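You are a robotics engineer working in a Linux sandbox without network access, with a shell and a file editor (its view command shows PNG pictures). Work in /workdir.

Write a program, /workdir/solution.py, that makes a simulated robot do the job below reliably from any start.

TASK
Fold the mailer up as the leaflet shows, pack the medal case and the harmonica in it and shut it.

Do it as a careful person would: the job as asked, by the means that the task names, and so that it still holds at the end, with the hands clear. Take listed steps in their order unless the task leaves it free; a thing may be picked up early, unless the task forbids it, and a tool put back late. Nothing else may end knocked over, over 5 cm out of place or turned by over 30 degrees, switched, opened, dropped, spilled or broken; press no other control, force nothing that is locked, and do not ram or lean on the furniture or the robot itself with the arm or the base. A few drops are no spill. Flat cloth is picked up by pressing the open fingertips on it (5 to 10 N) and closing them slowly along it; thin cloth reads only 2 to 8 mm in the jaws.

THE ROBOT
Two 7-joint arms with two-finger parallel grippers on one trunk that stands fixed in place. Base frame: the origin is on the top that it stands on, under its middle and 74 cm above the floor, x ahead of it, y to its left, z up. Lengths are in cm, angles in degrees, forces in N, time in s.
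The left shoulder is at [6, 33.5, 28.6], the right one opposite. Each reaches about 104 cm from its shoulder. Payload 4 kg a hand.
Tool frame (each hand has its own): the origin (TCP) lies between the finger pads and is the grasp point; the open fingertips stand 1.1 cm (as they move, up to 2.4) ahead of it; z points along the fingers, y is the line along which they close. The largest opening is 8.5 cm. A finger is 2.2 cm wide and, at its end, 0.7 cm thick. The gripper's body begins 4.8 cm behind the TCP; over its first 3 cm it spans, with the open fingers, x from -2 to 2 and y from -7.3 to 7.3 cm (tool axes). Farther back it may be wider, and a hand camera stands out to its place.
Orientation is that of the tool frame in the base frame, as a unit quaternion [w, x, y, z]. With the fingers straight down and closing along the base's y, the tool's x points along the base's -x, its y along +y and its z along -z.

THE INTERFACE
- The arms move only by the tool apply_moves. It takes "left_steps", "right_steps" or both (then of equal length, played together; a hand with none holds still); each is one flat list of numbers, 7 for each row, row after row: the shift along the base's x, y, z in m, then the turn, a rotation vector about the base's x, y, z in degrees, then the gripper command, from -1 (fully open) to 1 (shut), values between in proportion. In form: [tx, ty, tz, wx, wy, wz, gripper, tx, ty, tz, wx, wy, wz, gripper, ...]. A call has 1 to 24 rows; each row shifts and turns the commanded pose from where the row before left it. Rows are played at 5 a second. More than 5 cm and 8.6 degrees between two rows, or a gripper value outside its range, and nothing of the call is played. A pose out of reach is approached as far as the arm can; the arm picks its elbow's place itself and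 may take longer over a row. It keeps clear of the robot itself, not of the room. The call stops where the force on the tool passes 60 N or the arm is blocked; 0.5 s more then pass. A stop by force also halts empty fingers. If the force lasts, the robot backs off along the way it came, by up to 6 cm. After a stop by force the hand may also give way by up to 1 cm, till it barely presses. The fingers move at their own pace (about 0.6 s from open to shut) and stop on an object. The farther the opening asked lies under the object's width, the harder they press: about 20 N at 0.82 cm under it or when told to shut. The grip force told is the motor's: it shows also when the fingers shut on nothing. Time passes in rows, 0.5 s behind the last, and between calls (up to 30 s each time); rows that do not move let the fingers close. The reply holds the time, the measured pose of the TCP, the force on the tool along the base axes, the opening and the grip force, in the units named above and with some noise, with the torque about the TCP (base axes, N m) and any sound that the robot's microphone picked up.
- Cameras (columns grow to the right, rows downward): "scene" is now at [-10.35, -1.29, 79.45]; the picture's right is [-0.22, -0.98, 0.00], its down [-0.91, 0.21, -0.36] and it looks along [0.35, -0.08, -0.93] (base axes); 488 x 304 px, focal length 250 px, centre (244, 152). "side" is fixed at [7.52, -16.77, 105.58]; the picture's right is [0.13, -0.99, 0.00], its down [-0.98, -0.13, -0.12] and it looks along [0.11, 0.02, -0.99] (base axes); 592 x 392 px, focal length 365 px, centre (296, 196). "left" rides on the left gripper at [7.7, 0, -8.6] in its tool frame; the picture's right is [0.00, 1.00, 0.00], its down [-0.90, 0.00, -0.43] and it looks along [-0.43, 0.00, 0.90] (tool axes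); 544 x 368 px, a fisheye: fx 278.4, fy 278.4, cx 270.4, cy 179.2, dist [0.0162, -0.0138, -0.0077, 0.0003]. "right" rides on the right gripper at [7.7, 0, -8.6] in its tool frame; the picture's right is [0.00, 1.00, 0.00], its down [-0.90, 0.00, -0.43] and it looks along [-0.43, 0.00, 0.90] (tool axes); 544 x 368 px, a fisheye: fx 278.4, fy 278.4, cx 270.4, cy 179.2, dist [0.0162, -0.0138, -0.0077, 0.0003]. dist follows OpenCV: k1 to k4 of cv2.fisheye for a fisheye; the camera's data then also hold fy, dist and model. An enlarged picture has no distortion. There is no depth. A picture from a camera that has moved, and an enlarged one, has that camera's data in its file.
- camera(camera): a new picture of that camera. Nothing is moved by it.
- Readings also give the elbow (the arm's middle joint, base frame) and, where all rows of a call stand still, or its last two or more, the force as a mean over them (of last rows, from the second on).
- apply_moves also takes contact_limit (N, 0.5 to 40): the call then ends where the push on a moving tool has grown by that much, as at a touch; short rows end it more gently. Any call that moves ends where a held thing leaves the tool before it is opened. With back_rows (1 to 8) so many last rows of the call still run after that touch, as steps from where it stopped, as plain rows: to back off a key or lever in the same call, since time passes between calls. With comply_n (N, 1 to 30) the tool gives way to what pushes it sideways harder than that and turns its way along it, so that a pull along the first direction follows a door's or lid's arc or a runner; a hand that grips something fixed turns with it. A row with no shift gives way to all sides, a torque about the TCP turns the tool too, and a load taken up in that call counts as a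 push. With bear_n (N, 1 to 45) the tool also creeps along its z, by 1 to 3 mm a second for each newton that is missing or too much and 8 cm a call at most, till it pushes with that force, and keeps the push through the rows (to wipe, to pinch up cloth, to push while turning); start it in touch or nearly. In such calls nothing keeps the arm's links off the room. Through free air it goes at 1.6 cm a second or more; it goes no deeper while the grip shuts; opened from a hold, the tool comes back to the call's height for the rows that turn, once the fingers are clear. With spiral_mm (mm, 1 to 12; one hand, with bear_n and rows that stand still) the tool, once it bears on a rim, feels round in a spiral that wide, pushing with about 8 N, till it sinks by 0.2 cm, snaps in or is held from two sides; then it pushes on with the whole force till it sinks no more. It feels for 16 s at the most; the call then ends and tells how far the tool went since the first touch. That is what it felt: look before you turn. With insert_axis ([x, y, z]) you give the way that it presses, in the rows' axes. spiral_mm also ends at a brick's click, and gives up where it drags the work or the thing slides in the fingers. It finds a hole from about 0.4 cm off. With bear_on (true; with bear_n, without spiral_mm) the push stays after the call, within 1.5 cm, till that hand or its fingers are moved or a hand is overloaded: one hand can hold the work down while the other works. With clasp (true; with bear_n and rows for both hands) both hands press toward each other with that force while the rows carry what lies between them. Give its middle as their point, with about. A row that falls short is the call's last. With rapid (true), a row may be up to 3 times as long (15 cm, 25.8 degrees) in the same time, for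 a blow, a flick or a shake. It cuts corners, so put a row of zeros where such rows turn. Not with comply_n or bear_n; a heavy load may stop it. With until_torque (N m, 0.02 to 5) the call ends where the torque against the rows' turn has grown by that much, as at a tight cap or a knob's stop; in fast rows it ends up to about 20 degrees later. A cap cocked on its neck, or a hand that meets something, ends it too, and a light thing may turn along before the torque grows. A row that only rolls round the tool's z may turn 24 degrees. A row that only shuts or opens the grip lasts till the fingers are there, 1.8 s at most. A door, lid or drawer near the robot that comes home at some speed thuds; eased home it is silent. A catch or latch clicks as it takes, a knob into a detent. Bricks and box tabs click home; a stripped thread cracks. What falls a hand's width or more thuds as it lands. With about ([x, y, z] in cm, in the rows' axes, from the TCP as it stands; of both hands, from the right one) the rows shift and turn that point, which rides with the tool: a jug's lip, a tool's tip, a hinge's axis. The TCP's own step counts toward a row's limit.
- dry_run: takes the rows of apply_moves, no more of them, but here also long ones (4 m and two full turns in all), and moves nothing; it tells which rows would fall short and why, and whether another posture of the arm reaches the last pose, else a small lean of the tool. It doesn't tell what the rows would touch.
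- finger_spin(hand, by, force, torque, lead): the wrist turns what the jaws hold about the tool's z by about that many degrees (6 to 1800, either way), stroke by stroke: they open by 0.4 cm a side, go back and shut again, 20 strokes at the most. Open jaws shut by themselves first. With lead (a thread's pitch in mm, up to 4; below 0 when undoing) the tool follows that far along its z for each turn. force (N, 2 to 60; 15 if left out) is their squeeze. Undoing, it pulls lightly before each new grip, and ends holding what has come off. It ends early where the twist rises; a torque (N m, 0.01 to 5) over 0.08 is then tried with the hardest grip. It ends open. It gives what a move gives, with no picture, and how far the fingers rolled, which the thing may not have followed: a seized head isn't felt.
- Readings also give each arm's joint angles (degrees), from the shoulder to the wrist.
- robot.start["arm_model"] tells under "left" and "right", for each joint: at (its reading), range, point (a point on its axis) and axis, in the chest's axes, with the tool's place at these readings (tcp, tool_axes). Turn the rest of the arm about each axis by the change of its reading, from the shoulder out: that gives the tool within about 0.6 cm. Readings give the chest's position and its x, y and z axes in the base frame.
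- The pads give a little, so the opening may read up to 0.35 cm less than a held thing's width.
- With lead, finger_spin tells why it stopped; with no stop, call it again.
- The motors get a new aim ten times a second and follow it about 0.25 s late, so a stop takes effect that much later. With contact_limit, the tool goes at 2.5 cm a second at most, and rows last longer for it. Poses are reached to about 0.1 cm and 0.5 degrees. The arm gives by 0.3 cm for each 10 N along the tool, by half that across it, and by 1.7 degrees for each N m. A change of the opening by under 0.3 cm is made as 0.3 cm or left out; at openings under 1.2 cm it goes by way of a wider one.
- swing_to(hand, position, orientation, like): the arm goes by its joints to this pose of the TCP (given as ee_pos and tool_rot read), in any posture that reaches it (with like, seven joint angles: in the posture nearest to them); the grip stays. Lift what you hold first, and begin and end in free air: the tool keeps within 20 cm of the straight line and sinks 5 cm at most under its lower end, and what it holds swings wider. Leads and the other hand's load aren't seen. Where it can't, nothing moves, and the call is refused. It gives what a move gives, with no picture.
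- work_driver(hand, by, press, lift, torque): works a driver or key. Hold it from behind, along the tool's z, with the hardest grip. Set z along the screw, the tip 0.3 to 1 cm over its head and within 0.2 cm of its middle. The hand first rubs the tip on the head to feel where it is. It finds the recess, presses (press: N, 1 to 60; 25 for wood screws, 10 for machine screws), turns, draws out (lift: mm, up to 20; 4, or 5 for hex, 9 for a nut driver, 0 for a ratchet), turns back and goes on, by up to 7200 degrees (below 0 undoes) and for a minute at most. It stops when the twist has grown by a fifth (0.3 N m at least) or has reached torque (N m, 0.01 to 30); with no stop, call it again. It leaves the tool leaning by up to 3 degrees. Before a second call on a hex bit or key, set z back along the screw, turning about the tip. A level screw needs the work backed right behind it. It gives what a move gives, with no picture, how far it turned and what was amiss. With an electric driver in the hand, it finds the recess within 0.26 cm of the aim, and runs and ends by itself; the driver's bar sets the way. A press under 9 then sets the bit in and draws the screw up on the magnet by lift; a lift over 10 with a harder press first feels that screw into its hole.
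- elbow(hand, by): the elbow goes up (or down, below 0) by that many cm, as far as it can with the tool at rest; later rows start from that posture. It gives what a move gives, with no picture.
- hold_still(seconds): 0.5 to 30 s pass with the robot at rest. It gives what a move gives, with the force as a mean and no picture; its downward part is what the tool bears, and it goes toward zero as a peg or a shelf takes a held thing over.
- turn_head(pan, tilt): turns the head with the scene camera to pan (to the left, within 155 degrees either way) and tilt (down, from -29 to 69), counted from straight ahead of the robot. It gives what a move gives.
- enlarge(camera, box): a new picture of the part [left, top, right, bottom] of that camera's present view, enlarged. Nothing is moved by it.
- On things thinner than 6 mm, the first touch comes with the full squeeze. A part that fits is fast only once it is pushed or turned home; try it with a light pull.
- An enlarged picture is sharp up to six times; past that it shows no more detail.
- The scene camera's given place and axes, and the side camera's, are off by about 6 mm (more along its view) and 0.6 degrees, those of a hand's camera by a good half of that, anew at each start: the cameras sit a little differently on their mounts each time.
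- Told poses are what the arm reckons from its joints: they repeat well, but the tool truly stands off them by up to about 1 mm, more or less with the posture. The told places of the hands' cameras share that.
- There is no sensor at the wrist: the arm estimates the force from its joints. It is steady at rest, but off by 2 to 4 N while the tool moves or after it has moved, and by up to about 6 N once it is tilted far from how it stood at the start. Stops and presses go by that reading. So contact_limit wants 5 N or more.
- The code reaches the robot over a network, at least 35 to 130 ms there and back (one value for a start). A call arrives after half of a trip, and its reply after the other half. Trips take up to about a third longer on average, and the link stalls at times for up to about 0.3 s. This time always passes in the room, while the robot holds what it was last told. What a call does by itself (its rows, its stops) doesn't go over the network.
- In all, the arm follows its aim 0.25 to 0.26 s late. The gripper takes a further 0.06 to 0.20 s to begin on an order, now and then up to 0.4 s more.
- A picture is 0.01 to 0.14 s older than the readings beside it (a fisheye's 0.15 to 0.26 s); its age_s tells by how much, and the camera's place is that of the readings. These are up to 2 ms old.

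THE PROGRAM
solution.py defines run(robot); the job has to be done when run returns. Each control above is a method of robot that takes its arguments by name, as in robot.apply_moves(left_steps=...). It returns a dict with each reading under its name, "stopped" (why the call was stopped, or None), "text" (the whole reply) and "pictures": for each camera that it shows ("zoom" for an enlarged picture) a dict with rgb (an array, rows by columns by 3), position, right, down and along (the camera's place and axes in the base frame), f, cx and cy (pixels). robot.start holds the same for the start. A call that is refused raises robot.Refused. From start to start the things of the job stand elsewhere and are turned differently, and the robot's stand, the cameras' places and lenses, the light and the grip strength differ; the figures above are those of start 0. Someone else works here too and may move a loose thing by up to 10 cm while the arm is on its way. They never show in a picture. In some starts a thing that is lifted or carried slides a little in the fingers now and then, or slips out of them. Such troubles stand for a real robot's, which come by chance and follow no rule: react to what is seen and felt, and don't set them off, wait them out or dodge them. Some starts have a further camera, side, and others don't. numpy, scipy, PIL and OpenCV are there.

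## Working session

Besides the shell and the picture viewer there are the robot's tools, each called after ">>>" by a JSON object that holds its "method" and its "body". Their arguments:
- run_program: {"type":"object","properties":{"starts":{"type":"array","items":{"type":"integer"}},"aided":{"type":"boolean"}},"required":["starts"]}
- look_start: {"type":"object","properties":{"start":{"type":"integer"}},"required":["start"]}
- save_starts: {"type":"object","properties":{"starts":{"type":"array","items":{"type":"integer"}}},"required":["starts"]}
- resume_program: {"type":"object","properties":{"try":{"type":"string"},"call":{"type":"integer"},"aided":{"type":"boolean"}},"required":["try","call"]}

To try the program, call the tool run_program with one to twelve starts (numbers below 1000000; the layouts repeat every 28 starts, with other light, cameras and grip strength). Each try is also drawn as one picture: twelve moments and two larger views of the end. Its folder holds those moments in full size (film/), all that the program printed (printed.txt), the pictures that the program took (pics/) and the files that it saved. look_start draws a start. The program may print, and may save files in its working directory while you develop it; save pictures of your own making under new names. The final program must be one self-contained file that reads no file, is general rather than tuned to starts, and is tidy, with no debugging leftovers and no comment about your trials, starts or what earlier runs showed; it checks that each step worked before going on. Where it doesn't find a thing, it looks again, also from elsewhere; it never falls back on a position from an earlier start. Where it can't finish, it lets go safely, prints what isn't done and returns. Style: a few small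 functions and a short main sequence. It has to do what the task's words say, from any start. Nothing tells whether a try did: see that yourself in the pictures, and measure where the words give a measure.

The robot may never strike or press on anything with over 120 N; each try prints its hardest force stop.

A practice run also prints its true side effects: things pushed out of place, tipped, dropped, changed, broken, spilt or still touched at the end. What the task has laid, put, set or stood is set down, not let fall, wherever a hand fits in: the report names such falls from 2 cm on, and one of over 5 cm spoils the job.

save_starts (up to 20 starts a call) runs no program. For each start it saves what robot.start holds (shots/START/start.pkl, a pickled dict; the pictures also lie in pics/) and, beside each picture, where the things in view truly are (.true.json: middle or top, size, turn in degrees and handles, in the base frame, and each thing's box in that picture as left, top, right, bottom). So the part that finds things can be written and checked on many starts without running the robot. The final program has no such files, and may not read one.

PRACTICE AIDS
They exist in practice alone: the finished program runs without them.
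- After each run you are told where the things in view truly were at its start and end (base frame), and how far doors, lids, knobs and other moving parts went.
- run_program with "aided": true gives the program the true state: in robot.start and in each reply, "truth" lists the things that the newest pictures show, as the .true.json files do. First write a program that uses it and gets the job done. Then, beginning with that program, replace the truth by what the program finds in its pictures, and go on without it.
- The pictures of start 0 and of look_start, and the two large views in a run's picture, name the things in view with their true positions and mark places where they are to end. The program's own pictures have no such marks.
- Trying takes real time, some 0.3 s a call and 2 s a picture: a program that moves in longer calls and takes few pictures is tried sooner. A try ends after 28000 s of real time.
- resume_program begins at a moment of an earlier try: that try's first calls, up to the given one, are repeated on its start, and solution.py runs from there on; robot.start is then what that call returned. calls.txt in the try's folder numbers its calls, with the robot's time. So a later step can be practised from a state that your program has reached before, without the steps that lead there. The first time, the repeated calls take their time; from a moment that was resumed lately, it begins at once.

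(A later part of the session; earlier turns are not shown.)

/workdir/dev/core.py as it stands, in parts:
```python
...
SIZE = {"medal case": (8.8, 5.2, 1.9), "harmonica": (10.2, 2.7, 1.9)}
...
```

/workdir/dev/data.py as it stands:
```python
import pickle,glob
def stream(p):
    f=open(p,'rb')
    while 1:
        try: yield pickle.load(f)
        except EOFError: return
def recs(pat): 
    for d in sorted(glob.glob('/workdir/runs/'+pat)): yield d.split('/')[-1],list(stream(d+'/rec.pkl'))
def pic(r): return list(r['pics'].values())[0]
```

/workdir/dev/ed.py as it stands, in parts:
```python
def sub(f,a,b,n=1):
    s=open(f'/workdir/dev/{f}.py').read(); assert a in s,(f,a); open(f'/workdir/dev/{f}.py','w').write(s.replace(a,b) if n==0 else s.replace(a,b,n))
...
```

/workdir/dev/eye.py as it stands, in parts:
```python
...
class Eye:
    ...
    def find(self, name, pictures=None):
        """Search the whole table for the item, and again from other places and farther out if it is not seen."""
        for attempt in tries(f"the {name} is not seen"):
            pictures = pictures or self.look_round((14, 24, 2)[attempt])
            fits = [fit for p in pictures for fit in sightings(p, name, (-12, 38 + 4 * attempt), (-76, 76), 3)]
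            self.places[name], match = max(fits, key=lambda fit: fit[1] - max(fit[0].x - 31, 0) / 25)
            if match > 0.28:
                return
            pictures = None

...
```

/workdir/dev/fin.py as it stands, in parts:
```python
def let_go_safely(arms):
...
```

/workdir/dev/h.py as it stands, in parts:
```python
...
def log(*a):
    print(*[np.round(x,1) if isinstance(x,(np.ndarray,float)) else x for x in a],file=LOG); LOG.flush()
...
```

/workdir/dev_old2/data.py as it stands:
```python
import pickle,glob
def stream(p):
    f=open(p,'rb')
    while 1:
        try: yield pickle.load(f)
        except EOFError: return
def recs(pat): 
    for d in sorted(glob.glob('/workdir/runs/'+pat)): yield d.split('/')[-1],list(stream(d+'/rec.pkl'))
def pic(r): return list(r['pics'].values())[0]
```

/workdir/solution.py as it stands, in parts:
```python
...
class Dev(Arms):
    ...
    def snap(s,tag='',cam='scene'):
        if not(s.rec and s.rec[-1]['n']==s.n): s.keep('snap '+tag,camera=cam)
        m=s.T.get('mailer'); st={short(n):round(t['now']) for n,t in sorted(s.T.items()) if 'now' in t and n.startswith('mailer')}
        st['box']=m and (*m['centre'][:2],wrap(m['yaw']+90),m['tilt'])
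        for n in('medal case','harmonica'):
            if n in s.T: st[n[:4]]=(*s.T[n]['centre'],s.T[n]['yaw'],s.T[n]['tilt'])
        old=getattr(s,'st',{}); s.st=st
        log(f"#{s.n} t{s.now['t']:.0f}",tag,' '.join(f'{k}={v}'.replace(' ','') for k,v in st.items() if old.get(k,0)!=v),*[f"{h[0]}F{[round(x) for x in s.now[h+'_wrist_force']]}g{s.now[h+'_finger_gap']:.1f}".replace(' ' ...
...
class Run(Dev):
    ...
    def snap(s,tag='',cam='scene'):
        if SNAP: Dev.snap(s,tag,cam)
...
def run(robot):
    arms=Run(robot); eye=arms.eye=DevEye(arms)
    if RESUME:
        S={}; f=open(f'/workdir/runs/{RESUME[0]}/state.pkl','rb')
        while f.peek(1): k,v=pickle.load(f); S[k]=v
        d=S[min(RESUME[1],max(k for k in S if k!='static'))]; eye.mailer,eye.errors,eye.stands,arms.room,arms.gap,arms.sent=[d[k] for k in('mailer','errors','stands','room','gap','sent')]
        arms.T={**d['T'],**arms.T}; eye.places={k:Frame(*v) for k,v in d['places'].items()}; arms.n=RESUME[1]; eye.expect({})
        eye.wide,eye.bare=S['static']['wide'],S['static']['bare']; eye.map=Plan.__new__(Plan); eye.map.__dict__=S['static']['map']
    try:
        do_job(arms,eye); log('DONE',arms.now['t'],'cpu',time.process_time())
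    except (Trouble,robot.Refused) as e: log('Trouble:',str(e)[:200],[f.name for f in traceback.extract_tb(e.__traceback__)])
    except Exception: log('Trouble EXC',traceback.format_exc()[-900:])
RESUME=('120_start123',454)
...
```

```bash
cd /workdir; cat dev/steps.py; cat /tmp/o0 /tmp/o1 | cut -c1-200 | head -80
```

```text
def blend(a, b, count=12):
    return [Frame(a.x + k * (b.x - a.x), a.y + k * (b.y - a.y), a.yaw + k * wrap(b.yaw - a.yaw), a.side) for k in np.linspace(0, 1, count)]


def by_finger(pose, other_toward):
    """The pose that puts one finger's tip, not the middle, at the place; the other finger lies toward that point."""
    tip, rot, gap = pose
    return tip + np.sign(rot[:, 1] @ (other_toward - tip)) * gap / 2 * rot[:, 1], rot, gap


def drag(arms, hand, poses):
    """Press the open fingertips on the card and slide it over the table; it follows only in part."""
    arms.hold(hand, poses[0], 12, 22)
    arms.go(hand, *poses[1:], step=1.2, bear_n=22)
    arms.lift(hand)


def flap_pose(hand, box, u=0, gap=OPEN):
    pose = box.of(hand).pose(u, 19.5, CARD, 90, gap=gap)
    return pose if easy(hand, *pose[:2]) else unfolded(hand, pose, box.yaw - 90 * SIDE[hand])


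def drag_poses(hand, way, lid_up):
    """Where to press while the blank goes that way, clear of the post and of what stands up."""
    if not lid_up:
        ahead = max(14.5 - min(f.x for f in way), 0)
        return [Frame(f.x + ahead, f.y, 0).of(hand).pose(0, 0, CARD, -90, gap=OPEN) for f in way]
    if way[0].x < 6:
        return [flap_pose(hand, f, -1, 7) for f in way]
    return [Frame(f.x + max(7 - way[0].x, -3), f.y - 4.5, 0).pose(0, 0, CARD, -160, gap=OPEN) for f in way]


def hold_flap(arms, hand, box):
    arms.hold(hand, flap_pose(hand, box), 9, 38)


def hold_middle(arms, hand, box):
    arms.hold(hand, own_side(box).pose(2.5 if abs(box.yaw) > 90 else 1, -6.5, CARD, 30, gap=OPEN), 12, 38)


def let_go(arms, hand, box, outward=0):
    arms.insist(hand, arms.pose(hand, 1.5 * UP), arms.pose(hand, (0, outward * SIDE[hand], 2)), go_on=False)
    arms.rest(hand)


def behind_lid(box, deg, r, lag=0.0, camera=0, lean=0):
    out, up = polar(r, deg)
    return box.pose(HALF_U + out + 1.1, 0, up - lag, camera, lean)


def rising(top):
    """The angles through which a pad drags a flat flap's edge up: slowly at first, so that it grips."""
    return 0, 0, 0, 0, 1, 2, 4, 6, *range(9, top + 1, 3)


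def hold_lid(arms, hand, box):
    arms.hold(hand, box.pose(15.5, 1, CARD, 180, gap=OPEN), 9, 38)


def prise_tuck(arms, box):
    """Drag the flat tuck's edge up; it then stays far enough off the table for a finger to catch it from below."""
    crease = box.beyond(LONG - TUCK, -4)
    arms.reach("right", behind_lid(crease, 0, TUCK + 0.8), 12)
    arms.go("right", *[behind_lid(crease, a, TUCK - 0.9) for a in rising(48)], step=0.6, go_on=True)
    arms.snap('t48')
    arms.go("right", *[behind_lid(crease, a, TUCK + 0.8) for a in (48, 25, 0)], step=1, go_on=True)


def lift_lid(arms, box, start):
    """Take the lid over by the tuck's edge as far as the post allows; it stays up at less than half of that."""
    top = np.interp(HALF_U + box.at(0, 0) @ spin(box.yaw)[:, 0], (2, 5.3, 16), (40, 88, 120))
    f, first = box.beyond(0, -1.5), max(start, 3.4)
    way = [behind_lid(f, a, LONG - 0.75, 1.3, 180, np.interp(a, (60, 110), (0, 18))) for a in (first, *np.linspace(first, top, 26))]
    arms.reach("right", behind_lid(f, first, LONG + 1, 1.3, 180), 12 if start < 5 else 24)
    arms.go("right", *way[:10], step=0.8, go_on=True)
    arms.snap('lid41')
    arms.go("right", *way[10:], step=1.6, go_on=True)
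    arms.snap('lid top')
    arms.wait(8)
    arms.go("right", *way[:11:-1], raised(way[12], 6), step=3.5, go_on=True)
    arms.snap('lid')
    arms.rest("right", 24)


def own_side(box):
    """The box's frame with v toward the right of the table."""
    return Frame(box.x, box.y, box.yaw, -1 if abs(box.yaw) < 90 else 1)


def handle_pose(f, gap=0.0):
    return f.pose(-HALF_U, 5.5, 2.9, -90, gap=gap)


def at_front_wall(f, deg, r, lag=0.0, lean=-6.0, gap=4.0):
    """The outer pad's tip on the front wall, which stands at deg, so far from its crease."""
    out, up = polar(r, deg)
    return by_finger(f.pose(-HALF_U - out, 5.5, up - lag, -90, lean, gap=gap), f.at(20, 0))


def lift_front_wall(arms, f):
    """Drag the flat front wall's edge up with one pad, catch it with the pad's face, and end pinching it upright."""
    arms.reach("right", at_front_wall(f, 0, WALL + 0.8), 10)
    arms.go("right", *[at_front_wall(f, a, WALL - 1.1) for a in rising(39)], step=0.6, go_on=True)
    arms.snap('fw39')
    arms.go("right", *[at_front_wall(f, a, WALL + 0.8, lag) for a, lag in ((39, 0), (28, 0), (17, 1.4))], step=1, go_on=True)
    arms.snap('fw17')
    push = [at_front_wall(f, a, WALL - np.interp(a, (20, 60), (0.4, 0)), np.interp(a, (50, 88), (1.3, 3.37)), np.interp(a, (30, 70), (-6, 0)),
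                          np.interp(a, (50, 88), (4, 2))) for a in (17, 20, *range(23, 89, 5))]
    arms.go("right", *push, handle_pose(f, 0.3), *[handle_pose(f)] * 3, step=0.6, go_on=True)
    arms.snap('pinched')


def carry(arms, hand, grip, *stations):
    frames = [f for a, b in zip(stations, stations[1:]) for f in blend(a, b)]
    return arms.insist(hand, *map(grip, frames), step=1.5, turn=5, go_on=False)


def let_go_of_front_wall(arms, f):
    way = [at_front_wall(f, a, r, lean=0, gap=gap) for a, r, gap in ((86, 2.9, 1.5), (60, 3.3, 5), (24, 7, 5))]
    arms.insist("right", *way, step=1.5, go_on=False)
    arms.rest("right")


def crease_front_wall(arms, box):
    """Fold the front wall far past upright, so that it stays up when it springs back."""
    f = box.beyond(0, -4)
    way = [at_front_wall(f, a, r, lean=0) for a, r in ((18, 7.2), (28, 4.6), (60, 4.2), (86, 5.1), (105, 5.2), (125, 5.2), (141, 5), (150, 5))]
    arms.reach("left", way[0], 10)
    arms.go("left", *way[1:], step=0.7, go_on=True)
    arms.wait(11)
    arms.snap('fw over')
    arms.go("left", *way[:2:-1], *[at_front_wall(f, 55, 5, lag, 0) for lag in (0, -6)], step=1.2, go_on=True)
    arms.snap('fw')
    arms.rest("left")


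def crease_back_wall(arms, box, start):
    """Take the lid over by its edge, and press the back wall far past upright from behind."""
    up = [behind_lid(box, a, LONG - 0.4, 1.8) for a in np.arange(start, 121, 4)]
    over = [behind_lid(box, *p) for p in ((122, 16), (122, 7.5), (135, 6.6), (146.5, 6))]
    arms.reach("left", behind_lid(box, start, LONG + 1.3, 1.8), 12 if start == 0 else 26)
    arms.go("left", *up, *over, step=1.6, go_on=True)
    arms.wait(11)
    arms.snap('bw over')
    arms.go("left", *over[::-1], *[behind_lid(box, a, LONG - 0.4, 1.8) for a in range(120, 69, -10)], behind_lid(box, 70, 29), step=2, go_on=True)
    arms.snap('bw')
    arms.rest("left", 27)


def by_the_front(box, pose, slant):
    """Two poses on the way down to this one that keep the hand off the upright lid."""
    return [(np.append(pose[0][:2], z) + box.at(-by, 0) - box.at(0, 0), *pose[1:]) for by, z in ((4.5, 9), (slant, 7.8))]


def enter(arms, hand, box, pose, slant=1.3):
    front, above = by_the_front(box, pose, slant)
    arms.reach(hand, front, OVER_LID)
    arms.go(hand, above, pose, step=2.5, go_on=True)


def leave(arms, hand, box, slant=1.3):
    arms.insist(hand, *by_the_front(box, arms.pose(hand), slant)[::-1], step=2.5, go_on=False)
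    arms.rest(hand, OVER_LID)


def hold_floor(arms, hand, box):
    enter(arms, hand, box, box.of(hand).pose(-2.3, 9.3, CARD + 0.5, 180, 7.5, gap=OPEN))
    arms.press(hand, 38)


EAR_WAY = [(-3.3, 16), (-3.3, 13.1), (-1.25, 13.1), (1, 12.9), (2.5, 11.5), (3.4, 9.6), (4, 7.7), (3.3, 6.0), (2.3, 5.4)]


def ear_pose(hand, box, end, inward, v, z=2.9):
    """A shut finger by the front (end -1) or back (end 1) ear; at the back the hand leans out, under the lid's wing."""
    f = box.of(hand)
    if end > 0:
        return unfolded(hand, f.pose(5.8 - inward, v, z, 180, 0, 58), box.yaw, int(np.interp(inward, (-2, 2), (-16, 0))))
    return unfolded(hand, f.pose(inward - 5.8, v + 0.6, z, 180), box.yaw, -3)


def fold_ear(arms, hand, box, end):
    """Fold the ear far in; then stroke its top edge inward, which sets its wall upright again."""
    way = [ear_pose(hand, box, end, *p) for p in EAR_WAY]
    arms.reach(hand, way[0], 13)
    arms.go(hand, *way[1:], step=1, go_on=True)
    arms.snap('ear155')
    arms.wait(8)
    arms.go(hand, *way[:4:-1], *[ear_pose(hand, box, end, *p) for p in ((3.4, 12), (3.4, 12, 8.5), (2.1, 8, 8.5))], step=1.5, go_on=True)
    low = 5.85 + 0.1 * end
    arms.go(hand, *[ear_pose(hand, box, end, d, 8, z) for d, z in [(2.1, low + 0.55)] * 2 + [(3.9, low)] * 2], step=0.5, go_on=True)
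    arms.go(hand, ear_pose(hand, box, end, 3.9, 8, 8.5), ear_pose(hand, box, end, 2.2, 16, 8.5), go_on=True)
    arms.snap('ear')
    arms.rest(hand)


def edge_pose(crease, length, deg, lag=0.0):
    """The outer pad at the edge of a flap that stands at deg; the crease's frame points out along the flat flap."""
    out, up = polar(length, deg)
    return by_finger(crease.pose(out, 0, up - lag, 90, 6, gap=4), crease.at(-20, 0))


def prise_inner_wall(arms, hand, box):
    """Drag the flat flap's edge up with the pad, let it spring back, and bend it farther with the pad's face."""
    crease = box.of(hand).beyond(0.6, 16.03, 90)
    arms.reach(hand, edge_pose(crease, WALL + 0.8, 0), 10)
    arms.go(hand, *[edge_pose(crease, WALL - 1.1, a) for a in rising(51)], step=0.6, go_on=True)
    arms.snap('p1')
    arms.go(hand, *[edge_pose(crease, WALL + 0.8, *p) for p in ((51, 0), (28, 0), (8, 0.8))], step=1, go_on=True)
    arms.go(hand, *[edge_pose(crease, WALL - 0.5, a, np.interp(a, (40, 65), (0.65, 1.6))) for a in (8, 8, 10, *range(15, 71, 5))], step=0.6, go_on=True)
    arms.snap('p3')
    arms.go(hand, *[edge_pose(crease, WALL + 0.8, a, 1.6) for a in (70, 50, 25)], step=1.5, go_on=True)
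    arms.snap('p4')
    arms.rest(hand)


def straddle(hand, box, inner, inner_z, outer, outer_z):
    """The two pads' tips at these distances from the box's middle and these heights."""
    lean, gap = azimuth((outer - inner, inner_z - outer_z)), np.hypot(outer - inner, inner_z - outer_z)
    return unfolded(hand, box.of(hand).pose(-0.3, (inner + outer) / 2, (inner_z + outer_z) / 2, 180, 0, lean, gap), box.yaw, -9)


SCOOP_WAY = [(23.5, 0.7, 10), (22.4, 0.7, 10), (21.4, 1.6, 14), (20.3, 3.1, 18), (19.1, 5.3, 18), (17.2, 6.9, 12)]
RAISE_WAY = [(14.9, 8.4, 15.5, 8.4), (12.5, 9.3, 14, 9.3), (10, 9.4, 13, 9.4), (7.3, 8.7, 11.5, 8.7), (5.8, 8.2, 8.45, 7.6)]
CRUSH_WAY = [(5.7, 7.8, 8.45, 7.1), (5.7, 7.1, 8.3, 6.6), (6, 6.2, 8.6, 5.9), (5.8, 5.9, 8.4, 5.6), (5.5, 6, 8.1, 5.6), (5.2, 6.4, 7.8, 5.9)]
STRADDLE_WAY = [(5.2, 6.6, 7.7, 6.15), (6, 6.3, 8.4, 7.1), (6.4, 6.2, 13, 7.3), (6.4, 6.2, 13, 5.2)]
CATCH_WAY = [(8, 10, 10, 10), (10.3, 9, 16.5, 8), (10.3, 7.2, 16.5, 3.4), (7.4, 7.2, 11.6, 4.9)]
WIPE_WAY = [(6.4, 6.2, 9.6, 5.6), (7.9, 6.45, 9.6, 5.95), (7.9, 5.1, 9.6, 5.1), (7.4, 3.5, 9.6, 3.5)]
PINCH_WAY = [(6.9, 0.9, 9.7, 0.9), (8.1, 0.9, 9.6, 0.9), (8.62, 0.9, 9.38, 0.9), *[(9, 0.9, 9, 0.9)] * 4, (9, 0.5, 9, 0.5), *[(7.3, 0.8, 10.7, 0.8)] * 3]


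def keep_lid_back(arms, hand, box):
    """Lean the holding hand on the lid, whose wing would else catch the side as that comes up."""
    tip, rot, gap = arms.pose(hand)
    arms.go(hand, (tip, turned_by(*6 * spin(box.yaw)[:, 1]) @ rot, gap), turn=1.2, bear_n=32, bear_on=True)


def work_wall(arms, hand, box, way):
    for p in way:
        arms.insist(hand, straddle(hand, box, *p), step=0.5)
    arms.snap('part')


def raise_side(arms, hand, box):
    """Scoop the side up, and crush its top creases over the ears."""
    scoop = [unfolded(hand, box.of(hand).pose(-0.3, v, z, 180, 0, lean), box.yaw, -9) for v, z, lean in SCOOP_WAY]
    arms.reach(hand, scoop[0], 5)
    arms.go(hand, *scoop[1:], *[straddle(hand, box, *p) for p in RAISE_WAY], step=1, go_on=True)
    work_wall(arms, hand, box, CRUSH_WAY)


def roll_inner_wall(arms, hand, box, approach):
    """Straddle the side and wipe its inner wall down; False if a finger comes down on its top."""
    work_wall(arms, hand, box, approach + WIPE_WAY[:2])
    return arms.insist(hand, *[straddle(hand, box, *p) for p in WIPE_WAY[2:]], step=0.5, contact_limit=38)


def seat_tabs(arms, hand, box):
    """Pinch the double wall, which brings its tabs over their slots, and press on its top."""
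    work_wall(arms, hand, box, PINCH_WAY + [(7.3, 8, 10.7, 8)])
    arms.go(hand, *[straddle(hand, box, 8.9, z, 8.9, z) for z in (8, 8, 8, 8, 6.9, 6.1, 6.1, 6.1, 8.5)], step=0.4, go_on=True)
    arms.snap('seated')


def side_grip(box, gap=0.0, z=0.9):
    return box.of("right").pose(-2.5, 9.0, z, 180, 4, gap=gap)


def take_wall(arms, hand, box):
    enter(arms, hand, box, side_grip(box, 3.4))
    arms.go(hand, *[side_grip(box)] * 4, go_on=True)


def let_go_of_wall(arms, hand, box):
    arms.lift(hand, 0.6)
    arms.insist(hand, *[side_grip(box, 3, 1.2)] * 3, go_on=False)
    leave(arms, hand, box)
108_start22 22 0 10s meda -9.00 vs 0.75@(14,-18)
109_start0 0 0 11s meda 0.05 vs 0.79@(20,-32)
109_start0 0 6 12s
109_start0 0 12 12s
109_start0 0 18 12s
109_start0 0 24 12s
112_start67 11 0 11s
112_start69 13 0 10s meda 0.63 vs 0.77@(17,8) harm -9.00 vs 0.80@(18,-38)
112_start75 19 0 11s meda 0.78 vs 0.83@(17,-39)
117_start101 17 0 10s harm 0.35 vs -0.03@(7,-35)
117_start81 25 0 10s
117_start86 2 0 10s
117_start89 5 0 11s
117_start91 7 0 10s meda 0.71 vs 0.48@(7,-73)
117_start94 10 0 10s
120_start100 16 0 10s
120_start105 21 0 11s
120_start105 21 6 12s
120_start108 24 0 11s
120_start108 24 6 12s
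120_start110 26 0 11s
120_start110 26 6 10s
120_start123 11 0 10s
120_start98 14 0 9s
109_start9 9 0 9s meda 0.72 vs 0.78@(18,29)
112_start76 20 0 11s meda 0.66 vs 0.77@(6,-18) harm 0.73 vs 0.50@(-12,40)
112_start76 20 6 11s
112_start76 20 12 10s harm 0.73 vs 0.50@(-12,40)
112_start76 20 18 12s harm 0.71 vs 0.47@(-12,40)
112_start76 20 24 11s harm 0.73 vs 0.49@(-12,40)
112_start83 27 0 11s meda 0.82 vs 0.84@(4,-19) harm 0.44 vs 0.21@(10,30)
117_start76 20 0 11s harm 0.72 vs 0.48@(-12,40)
117_start76 20 6 10s harm 0.45 vs 0.49@(-12,40)
117_start85 1 0 12s
117_start88 4 0 10s harm 0.36 vs -0.03@(37,-39)
117_start90 6 0 9s
117_start92 8 0 11s harm -9.00 vs 0.13@(17,40)
117_start92 8 6 11s
117_start95 11 0 11s
120_start102 18 0 11s
120_start102 18 6 10s
120_start102 18 12 11s
120_start102 18 18 11s
120_start102 18 24 12s
120_start102 18 30 11s
120_start107 23 0 11s
120_start107 23 6 5s
120_start107 23 12 6s
120_start107 23 18 6s
120_start107 23 24 6s
120_start109 25 0 9s
120_start109 25 6 5s
120_start109 25 12 5s
120_start109 25 18 5s
120_start109 25 24 5s
120_start109 25 30 5s
120_start115 3 0 11s
120_start115 3 6 6s
120_start125 13 0 9s
120_start125 13 6 10s
120_start99 15 0 11s
```

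```bash
cd /workdir; cat > /tmp/f5.py <<'E'
exec(open('/workdir/dev/vt.py').read())
import glob,os,pickle
for n in '108_start22 109_start0 109_start9 112_start69 112_start75 112_start76 112_start83'.split():
    f=open(f'/workdir/runs/{n}/rec.pkl','rb'); R=[]
    try:
        while f.peek(1):
            r=pickle.load(f)
            if 'mailer' in r and 'look_round' in r['tag']: R.append(r)
            if len(R)>=6: break
    except Exception: pass
    print(n)
    for name in SIZE:
        print('  ',name,[ (tuple(np.round(r['T'][name]['centre'][:2]).astype(int).tolist()) if name in r['T'] else None, name in r['seen']) for r in R])
    print('  ',[l.strip() for l in open(f'/workdir/runs/{n}/log.txt') if 'FIND' in l][:2])
E
python3 /tmp/f5.py; cat dev/vt.py
```

```text
108_start22
   medal case [((14, -18), True), ((14, -18), True), ((14, -18), True), ((14, -18), True), ((14, -18), True), ((12, -53), True)]
   harmonica [((0, 54), True), ((0, 54), True), ((0, 54), True), ((0, 54), True), ((0, 54), True), ((0, 54), True)]
   ['#19 t50 FIND meda (14.2,-18.4,23) err(0.69,-0.60,-0.0) z1.0 tilt0', '#19 t50 FIND harm (-0.5,53.4,-5) err(-0.21,-0.11,-0.0) z1.0 tilt0']
109_start0
   medal case [((20, -33), True), ((20, -33), True), ((20, -33), True), ((20, -33), True), ((20, -33), True), ((22, -46), True)]
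   harmonica [((1, 18), True), ((1, 18), True), ((1, 18), True), ((1, 18), True), ((1, 18), True), ((1, 18), True)]
   ['#21 t41 FIND meda (20.2,-32.0,174) err(-0.09,0.71,-0.5) z1.0 tilt0', '#21 t41 FIND harm (-0.3,17.7,19) err(-1.11,0.20,-0.0) z1.0 tilt0']
109_start9
   medal case [((18, 29), True), ((18, 29), True), ((18, 29), True), ((18, 29), True), ((18, 29), True), ((28, -42), True)]
   harmonica [((17, -35), True), ((17, -35), True), ((17, -35), True), ((17, -35), True), ((17, -35), True), ((16, -35), True)]
   ['#21 t42 FIND meda (18.6,29.4,4) err(0.05,0.14,0.5) z1.0 tilt0', '#21 t42 FIND harm (16.4,-33.7,107) err(-0.20,1.02,-1.0) z1.0 tilt0']
112_start69
   medal case [((16, 8), True), ((16, 8), True), ((16, 8), True), ((16, 8), True), ((16, 8), True), ((2, 65), True)]
   harmonica [((18, -38), True), ((18, -38), True), ((18, -38), True), ((18, -38), True), ((18, -38), True), ((22, -50), True)]
   ['#20 t50 FIND meda (17.4,8.3,24) err(1.21,-0.06,0.5) z1.0 tilt0', '#20 t50 FIND harm (17.9,-38.4,108) err(-0.05,-0.62,-1.0) z1.0 tilt0']
112_start75
   medal case [((16, -40), True), ((16, -40), True), ((16, -40), True), ((16, -40), True), ((16, -40), True), ((26, -41), True)]
   harmonica [((28, 42), True), ((28, 42), True), ((28, 42), True), ((28, 42), True), ((28, 42), True), ((28, 42), True)]
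   ['#21 t40 FIND meda (16.8,-39.0,58) err(0.40,0.67,0.0) z1.0 tilt0', '#21 t40 FIND harm (27.8,40.2,157) err(-0.19,-1.65,1.0) z1.0 tilt0']
112_start76
   medal case [((5, -19), True), ((5, -19), True), ((5, -19), True), ((5, -19), True), ((5, -19), True), ((28, -42), True)]
   harmonica [((19, 32), True), ((19, 32), True), ((19, 32), True), ((19, 32), True), ((19, 32), True), ((19, 32), True)]
   ['#20 t45 FIND meda (5.7,-18.3,104) err(0.72,0.36,0.0) z1.0 tilt0', '#20 t45 FIND harm (20.7,32.2,32) err(1.66,0.46,-1.0) z1.0 tilt0']
112_start83
   medal case [((4, -18), True), ((4, -18), True), ((4, -18), True), ((4, -18), True), ((4, -18), True), ((22, -31), True)]
   harmonica [((29, 53), True), ((29, 53), True), ((29, 53), True), ((29, 53), True), ((29, 53), True), ((29, 53), True)]
   ['#19 t51 FIND meda (4.4,-18.7,106) err(0.30,-0.90,-1.0) z1.0 tilt0', '#19 t51 FIND harm (28.7,51.7,95) err(-0.20,-1.48,2.0) z1.0 tilt0']
import sys,time; sys.path.insert(0,'/workdir/dev')
from data import *
import cv2
for f in ('core','model','see','eye','items'): exec(open(f'/workdir/dev/{f}.py').read())
def tbox(r):
    m=r['T']['mailer']; return Frame(*m['centre'][:2],wrap(m['yaw']+90))
NAMES={'front wall':'front','back wall':'back','lid':'lid','tuck flap':'tuck'}
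for s,o in(('left','left'),('right','right')):
    for a,b in(('front ear','front ear'),('back ear','back ear'),('outer wall','outer'),('wall top','top'),('inner wall','inner'),('lid wing','wing')): NAMES[s+' '+a]=o+' '+b
def tang(r): return {NAMES[n[7:]]:t['now'] for n,t in r['T'].items() if n.startswith('mailer ') and 'now' in t}
def show(ims,cols,scale=1):
    h=max(i.shape[0] for i in ims); w=max(i.shape[1] for i in ims)
    ims=[np.pad(i if i.ndim==3 else np.dstack([i]*3),((0,h-i.shape[0]),(0,w-i.shape[1]),(0,0))) for i in ims]; ims+=[ims[0]*0]*(-len(ims)%cols)
    im=np.vstack([np.hstack(ims[i:i+cols]) for i in range(0,len(ims),cols)])
    cv2.imwrite('/workdir/v/a.png',cv2.resize(im,None,fx=scale,fy=scale,interpolation=cv2.INTER_AREA))
def grey(e): return np.ascontiguousarray(np.dstack([((e+1)*127).astype(np.uint8)]*3))
def flip(im): return np.ascontiguousarray(im[::-1,::-1])
def label(im,t): cv2.putText(im,t,(3,16),0,.55,(0,200,255),2); return im
class FakeRobot:
    def __init__(s,now): s.start=now
def rp(r): return {**pic(r),'robot':hiding(Arms(FakeRobot(r['now'])))}
def st(b,**k): return dict(x=b.x,y=b.y,yaw=b.yaw,size=1,**k)
def corrected(picture,seen,true):
    turn=spin(true.yaw-seen['yaw'])
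    return {**picture,**{a:turn@picture[a] for a in('right','down','along')},'position':true.at(0,0)+turn@(picture['position']-frame_of(seen).at(0,0))/seen['size']}
def overlay(P,s):
    c=P.card(); im=grey(c[...,0]); im[...,1]=np.clip(im[...,1]-c[...,1]*120,0,255); m=mailer_mask(P,s); m=m[...,0]-m[...,1]; im[cv2.morphologyEx((m>.5).astype(np.uint8),cv2.MORPH_GRADIENT,np.ones((2,2)))>0]=(0,0,255); return flip(im)
```

```bash
cd /workdir; python3 - <<'E'
exec(open('/workdir/dev/ed.py').read())
sub('eye',"key=lambda fit: fit[1] - max(fit[0].x - 31, 0) / 25)","key=lambda fit: fit[1] - max(abs(fit[0].x - 13) - 18, 0) / 25)")
sub('r',"""[f.name for f in traceback.extract_tb(e.__traceback__)])
""","""[f.name for f in traceback.extract_tb(e.__traceback__)]); let_go_safely(arms); arms.state('let go')
""")
E
cat > dev/final <<'E'
#!/bin/sh
cd /workdir/dev; cat head.py core.py model.py see.py eye.py items.py steps.py lid.py main.py fin.py | grep -v 'arms.snap(' > /workdir/solution.py
E
chmod +x dev/final
cat > dev/head.py <<'E'
"""Folds the mailer as its leaflet shows, packs the medal case and the harmonica, and shuts it.

Lengths are in cm and angles in degrees. In the mailer's frame, u points toward the lid and v to the left.
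"""
E
: > dev/x.py; dev/mk model see eye items steps lid main fin r x; python3 -c "import ast;ast.parse(open('solution.py').read())"; python3 - <<'E'
import json,glob
for s in range(28):
    out=[]
    for f in glob.glob(f'/workdir/shots/{s}/pics/*.true.json'):
        d=json.load(open(f)); d=d if isinstance(d,list) else d.get('things',d)
        for t in d:
            if t['name'] in('medal case','harmonica'): out.append((t['name'][:4],round(t['centre'][0]),round(t['centre'][1])))
    print(s,sorted(set(out)),end='; ')
E
```

```text
0 [('harm', 1, 18), ('meda', 20, -33)]; 1 [('harm', 22, 47), ('meda', 17, -24)]; 2 [('harm', 21, -47), ('meda', 23, 13)]; 3 [('harm', 25, -43), ('meda', 18, 22)]; 4 [('harm', 25, 52), ('meda', 20, -16)]; 5 [('harm', 21, 53), ('meda', 22, -10)]; 6 [('harm', 2, 56), ('meda', 7, -11)]; 7 [('harm', 23, 51), ('meda', 15, -20)]; 8 [('harm', 20, 24), ('meda', 24, -39)]; 9 [('harm', 17, -35), ('meda', 18, 29)]; 10 [('harm', 2, 24), ('meda', 20, -38)]; 11 [('harm', 5, -48), ('meda', 11, 17)]; 12 [('harm', 9, 21), ('meda', 24, -40)]; 13 [('harm', 18, -38), ('meda', 16, 8)]; 14 [('harm', 20, -53), ('meda', 16, 14)]; 15 [('harm', 17, 21), ('meda', 23, -36)]; 16 [('harm', 18, 50), ('meda', 10, -7)]; 17 [('harm', 25, 41), ('meda', 8, -23)]; 18 [('harm', 16, 59), ('meda', 16, -7)]; 19 [('harm', 28, 42), ('meda', 16, -40)]; 20 [('harm', 19, 32), ('meda', 5, -19)]; 21 [('harm', 18, 51), ('meda', 11, -14)]; 22 [('harm', 0, 54), ('meda', 14, -18)]; 23 [('harm', 16, 61), ('meda', 25, -14)]; 24 [('harm', 16, 59), ('meda', 29, -12)]; 25 [('harm', 15, 34), ('meda', 24, -28)]; 26 [('harm', 16, 27), ('meda', 19, -50)]; 27 [('harm', 29, 53), ('meda', 4, -18)]; 
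```

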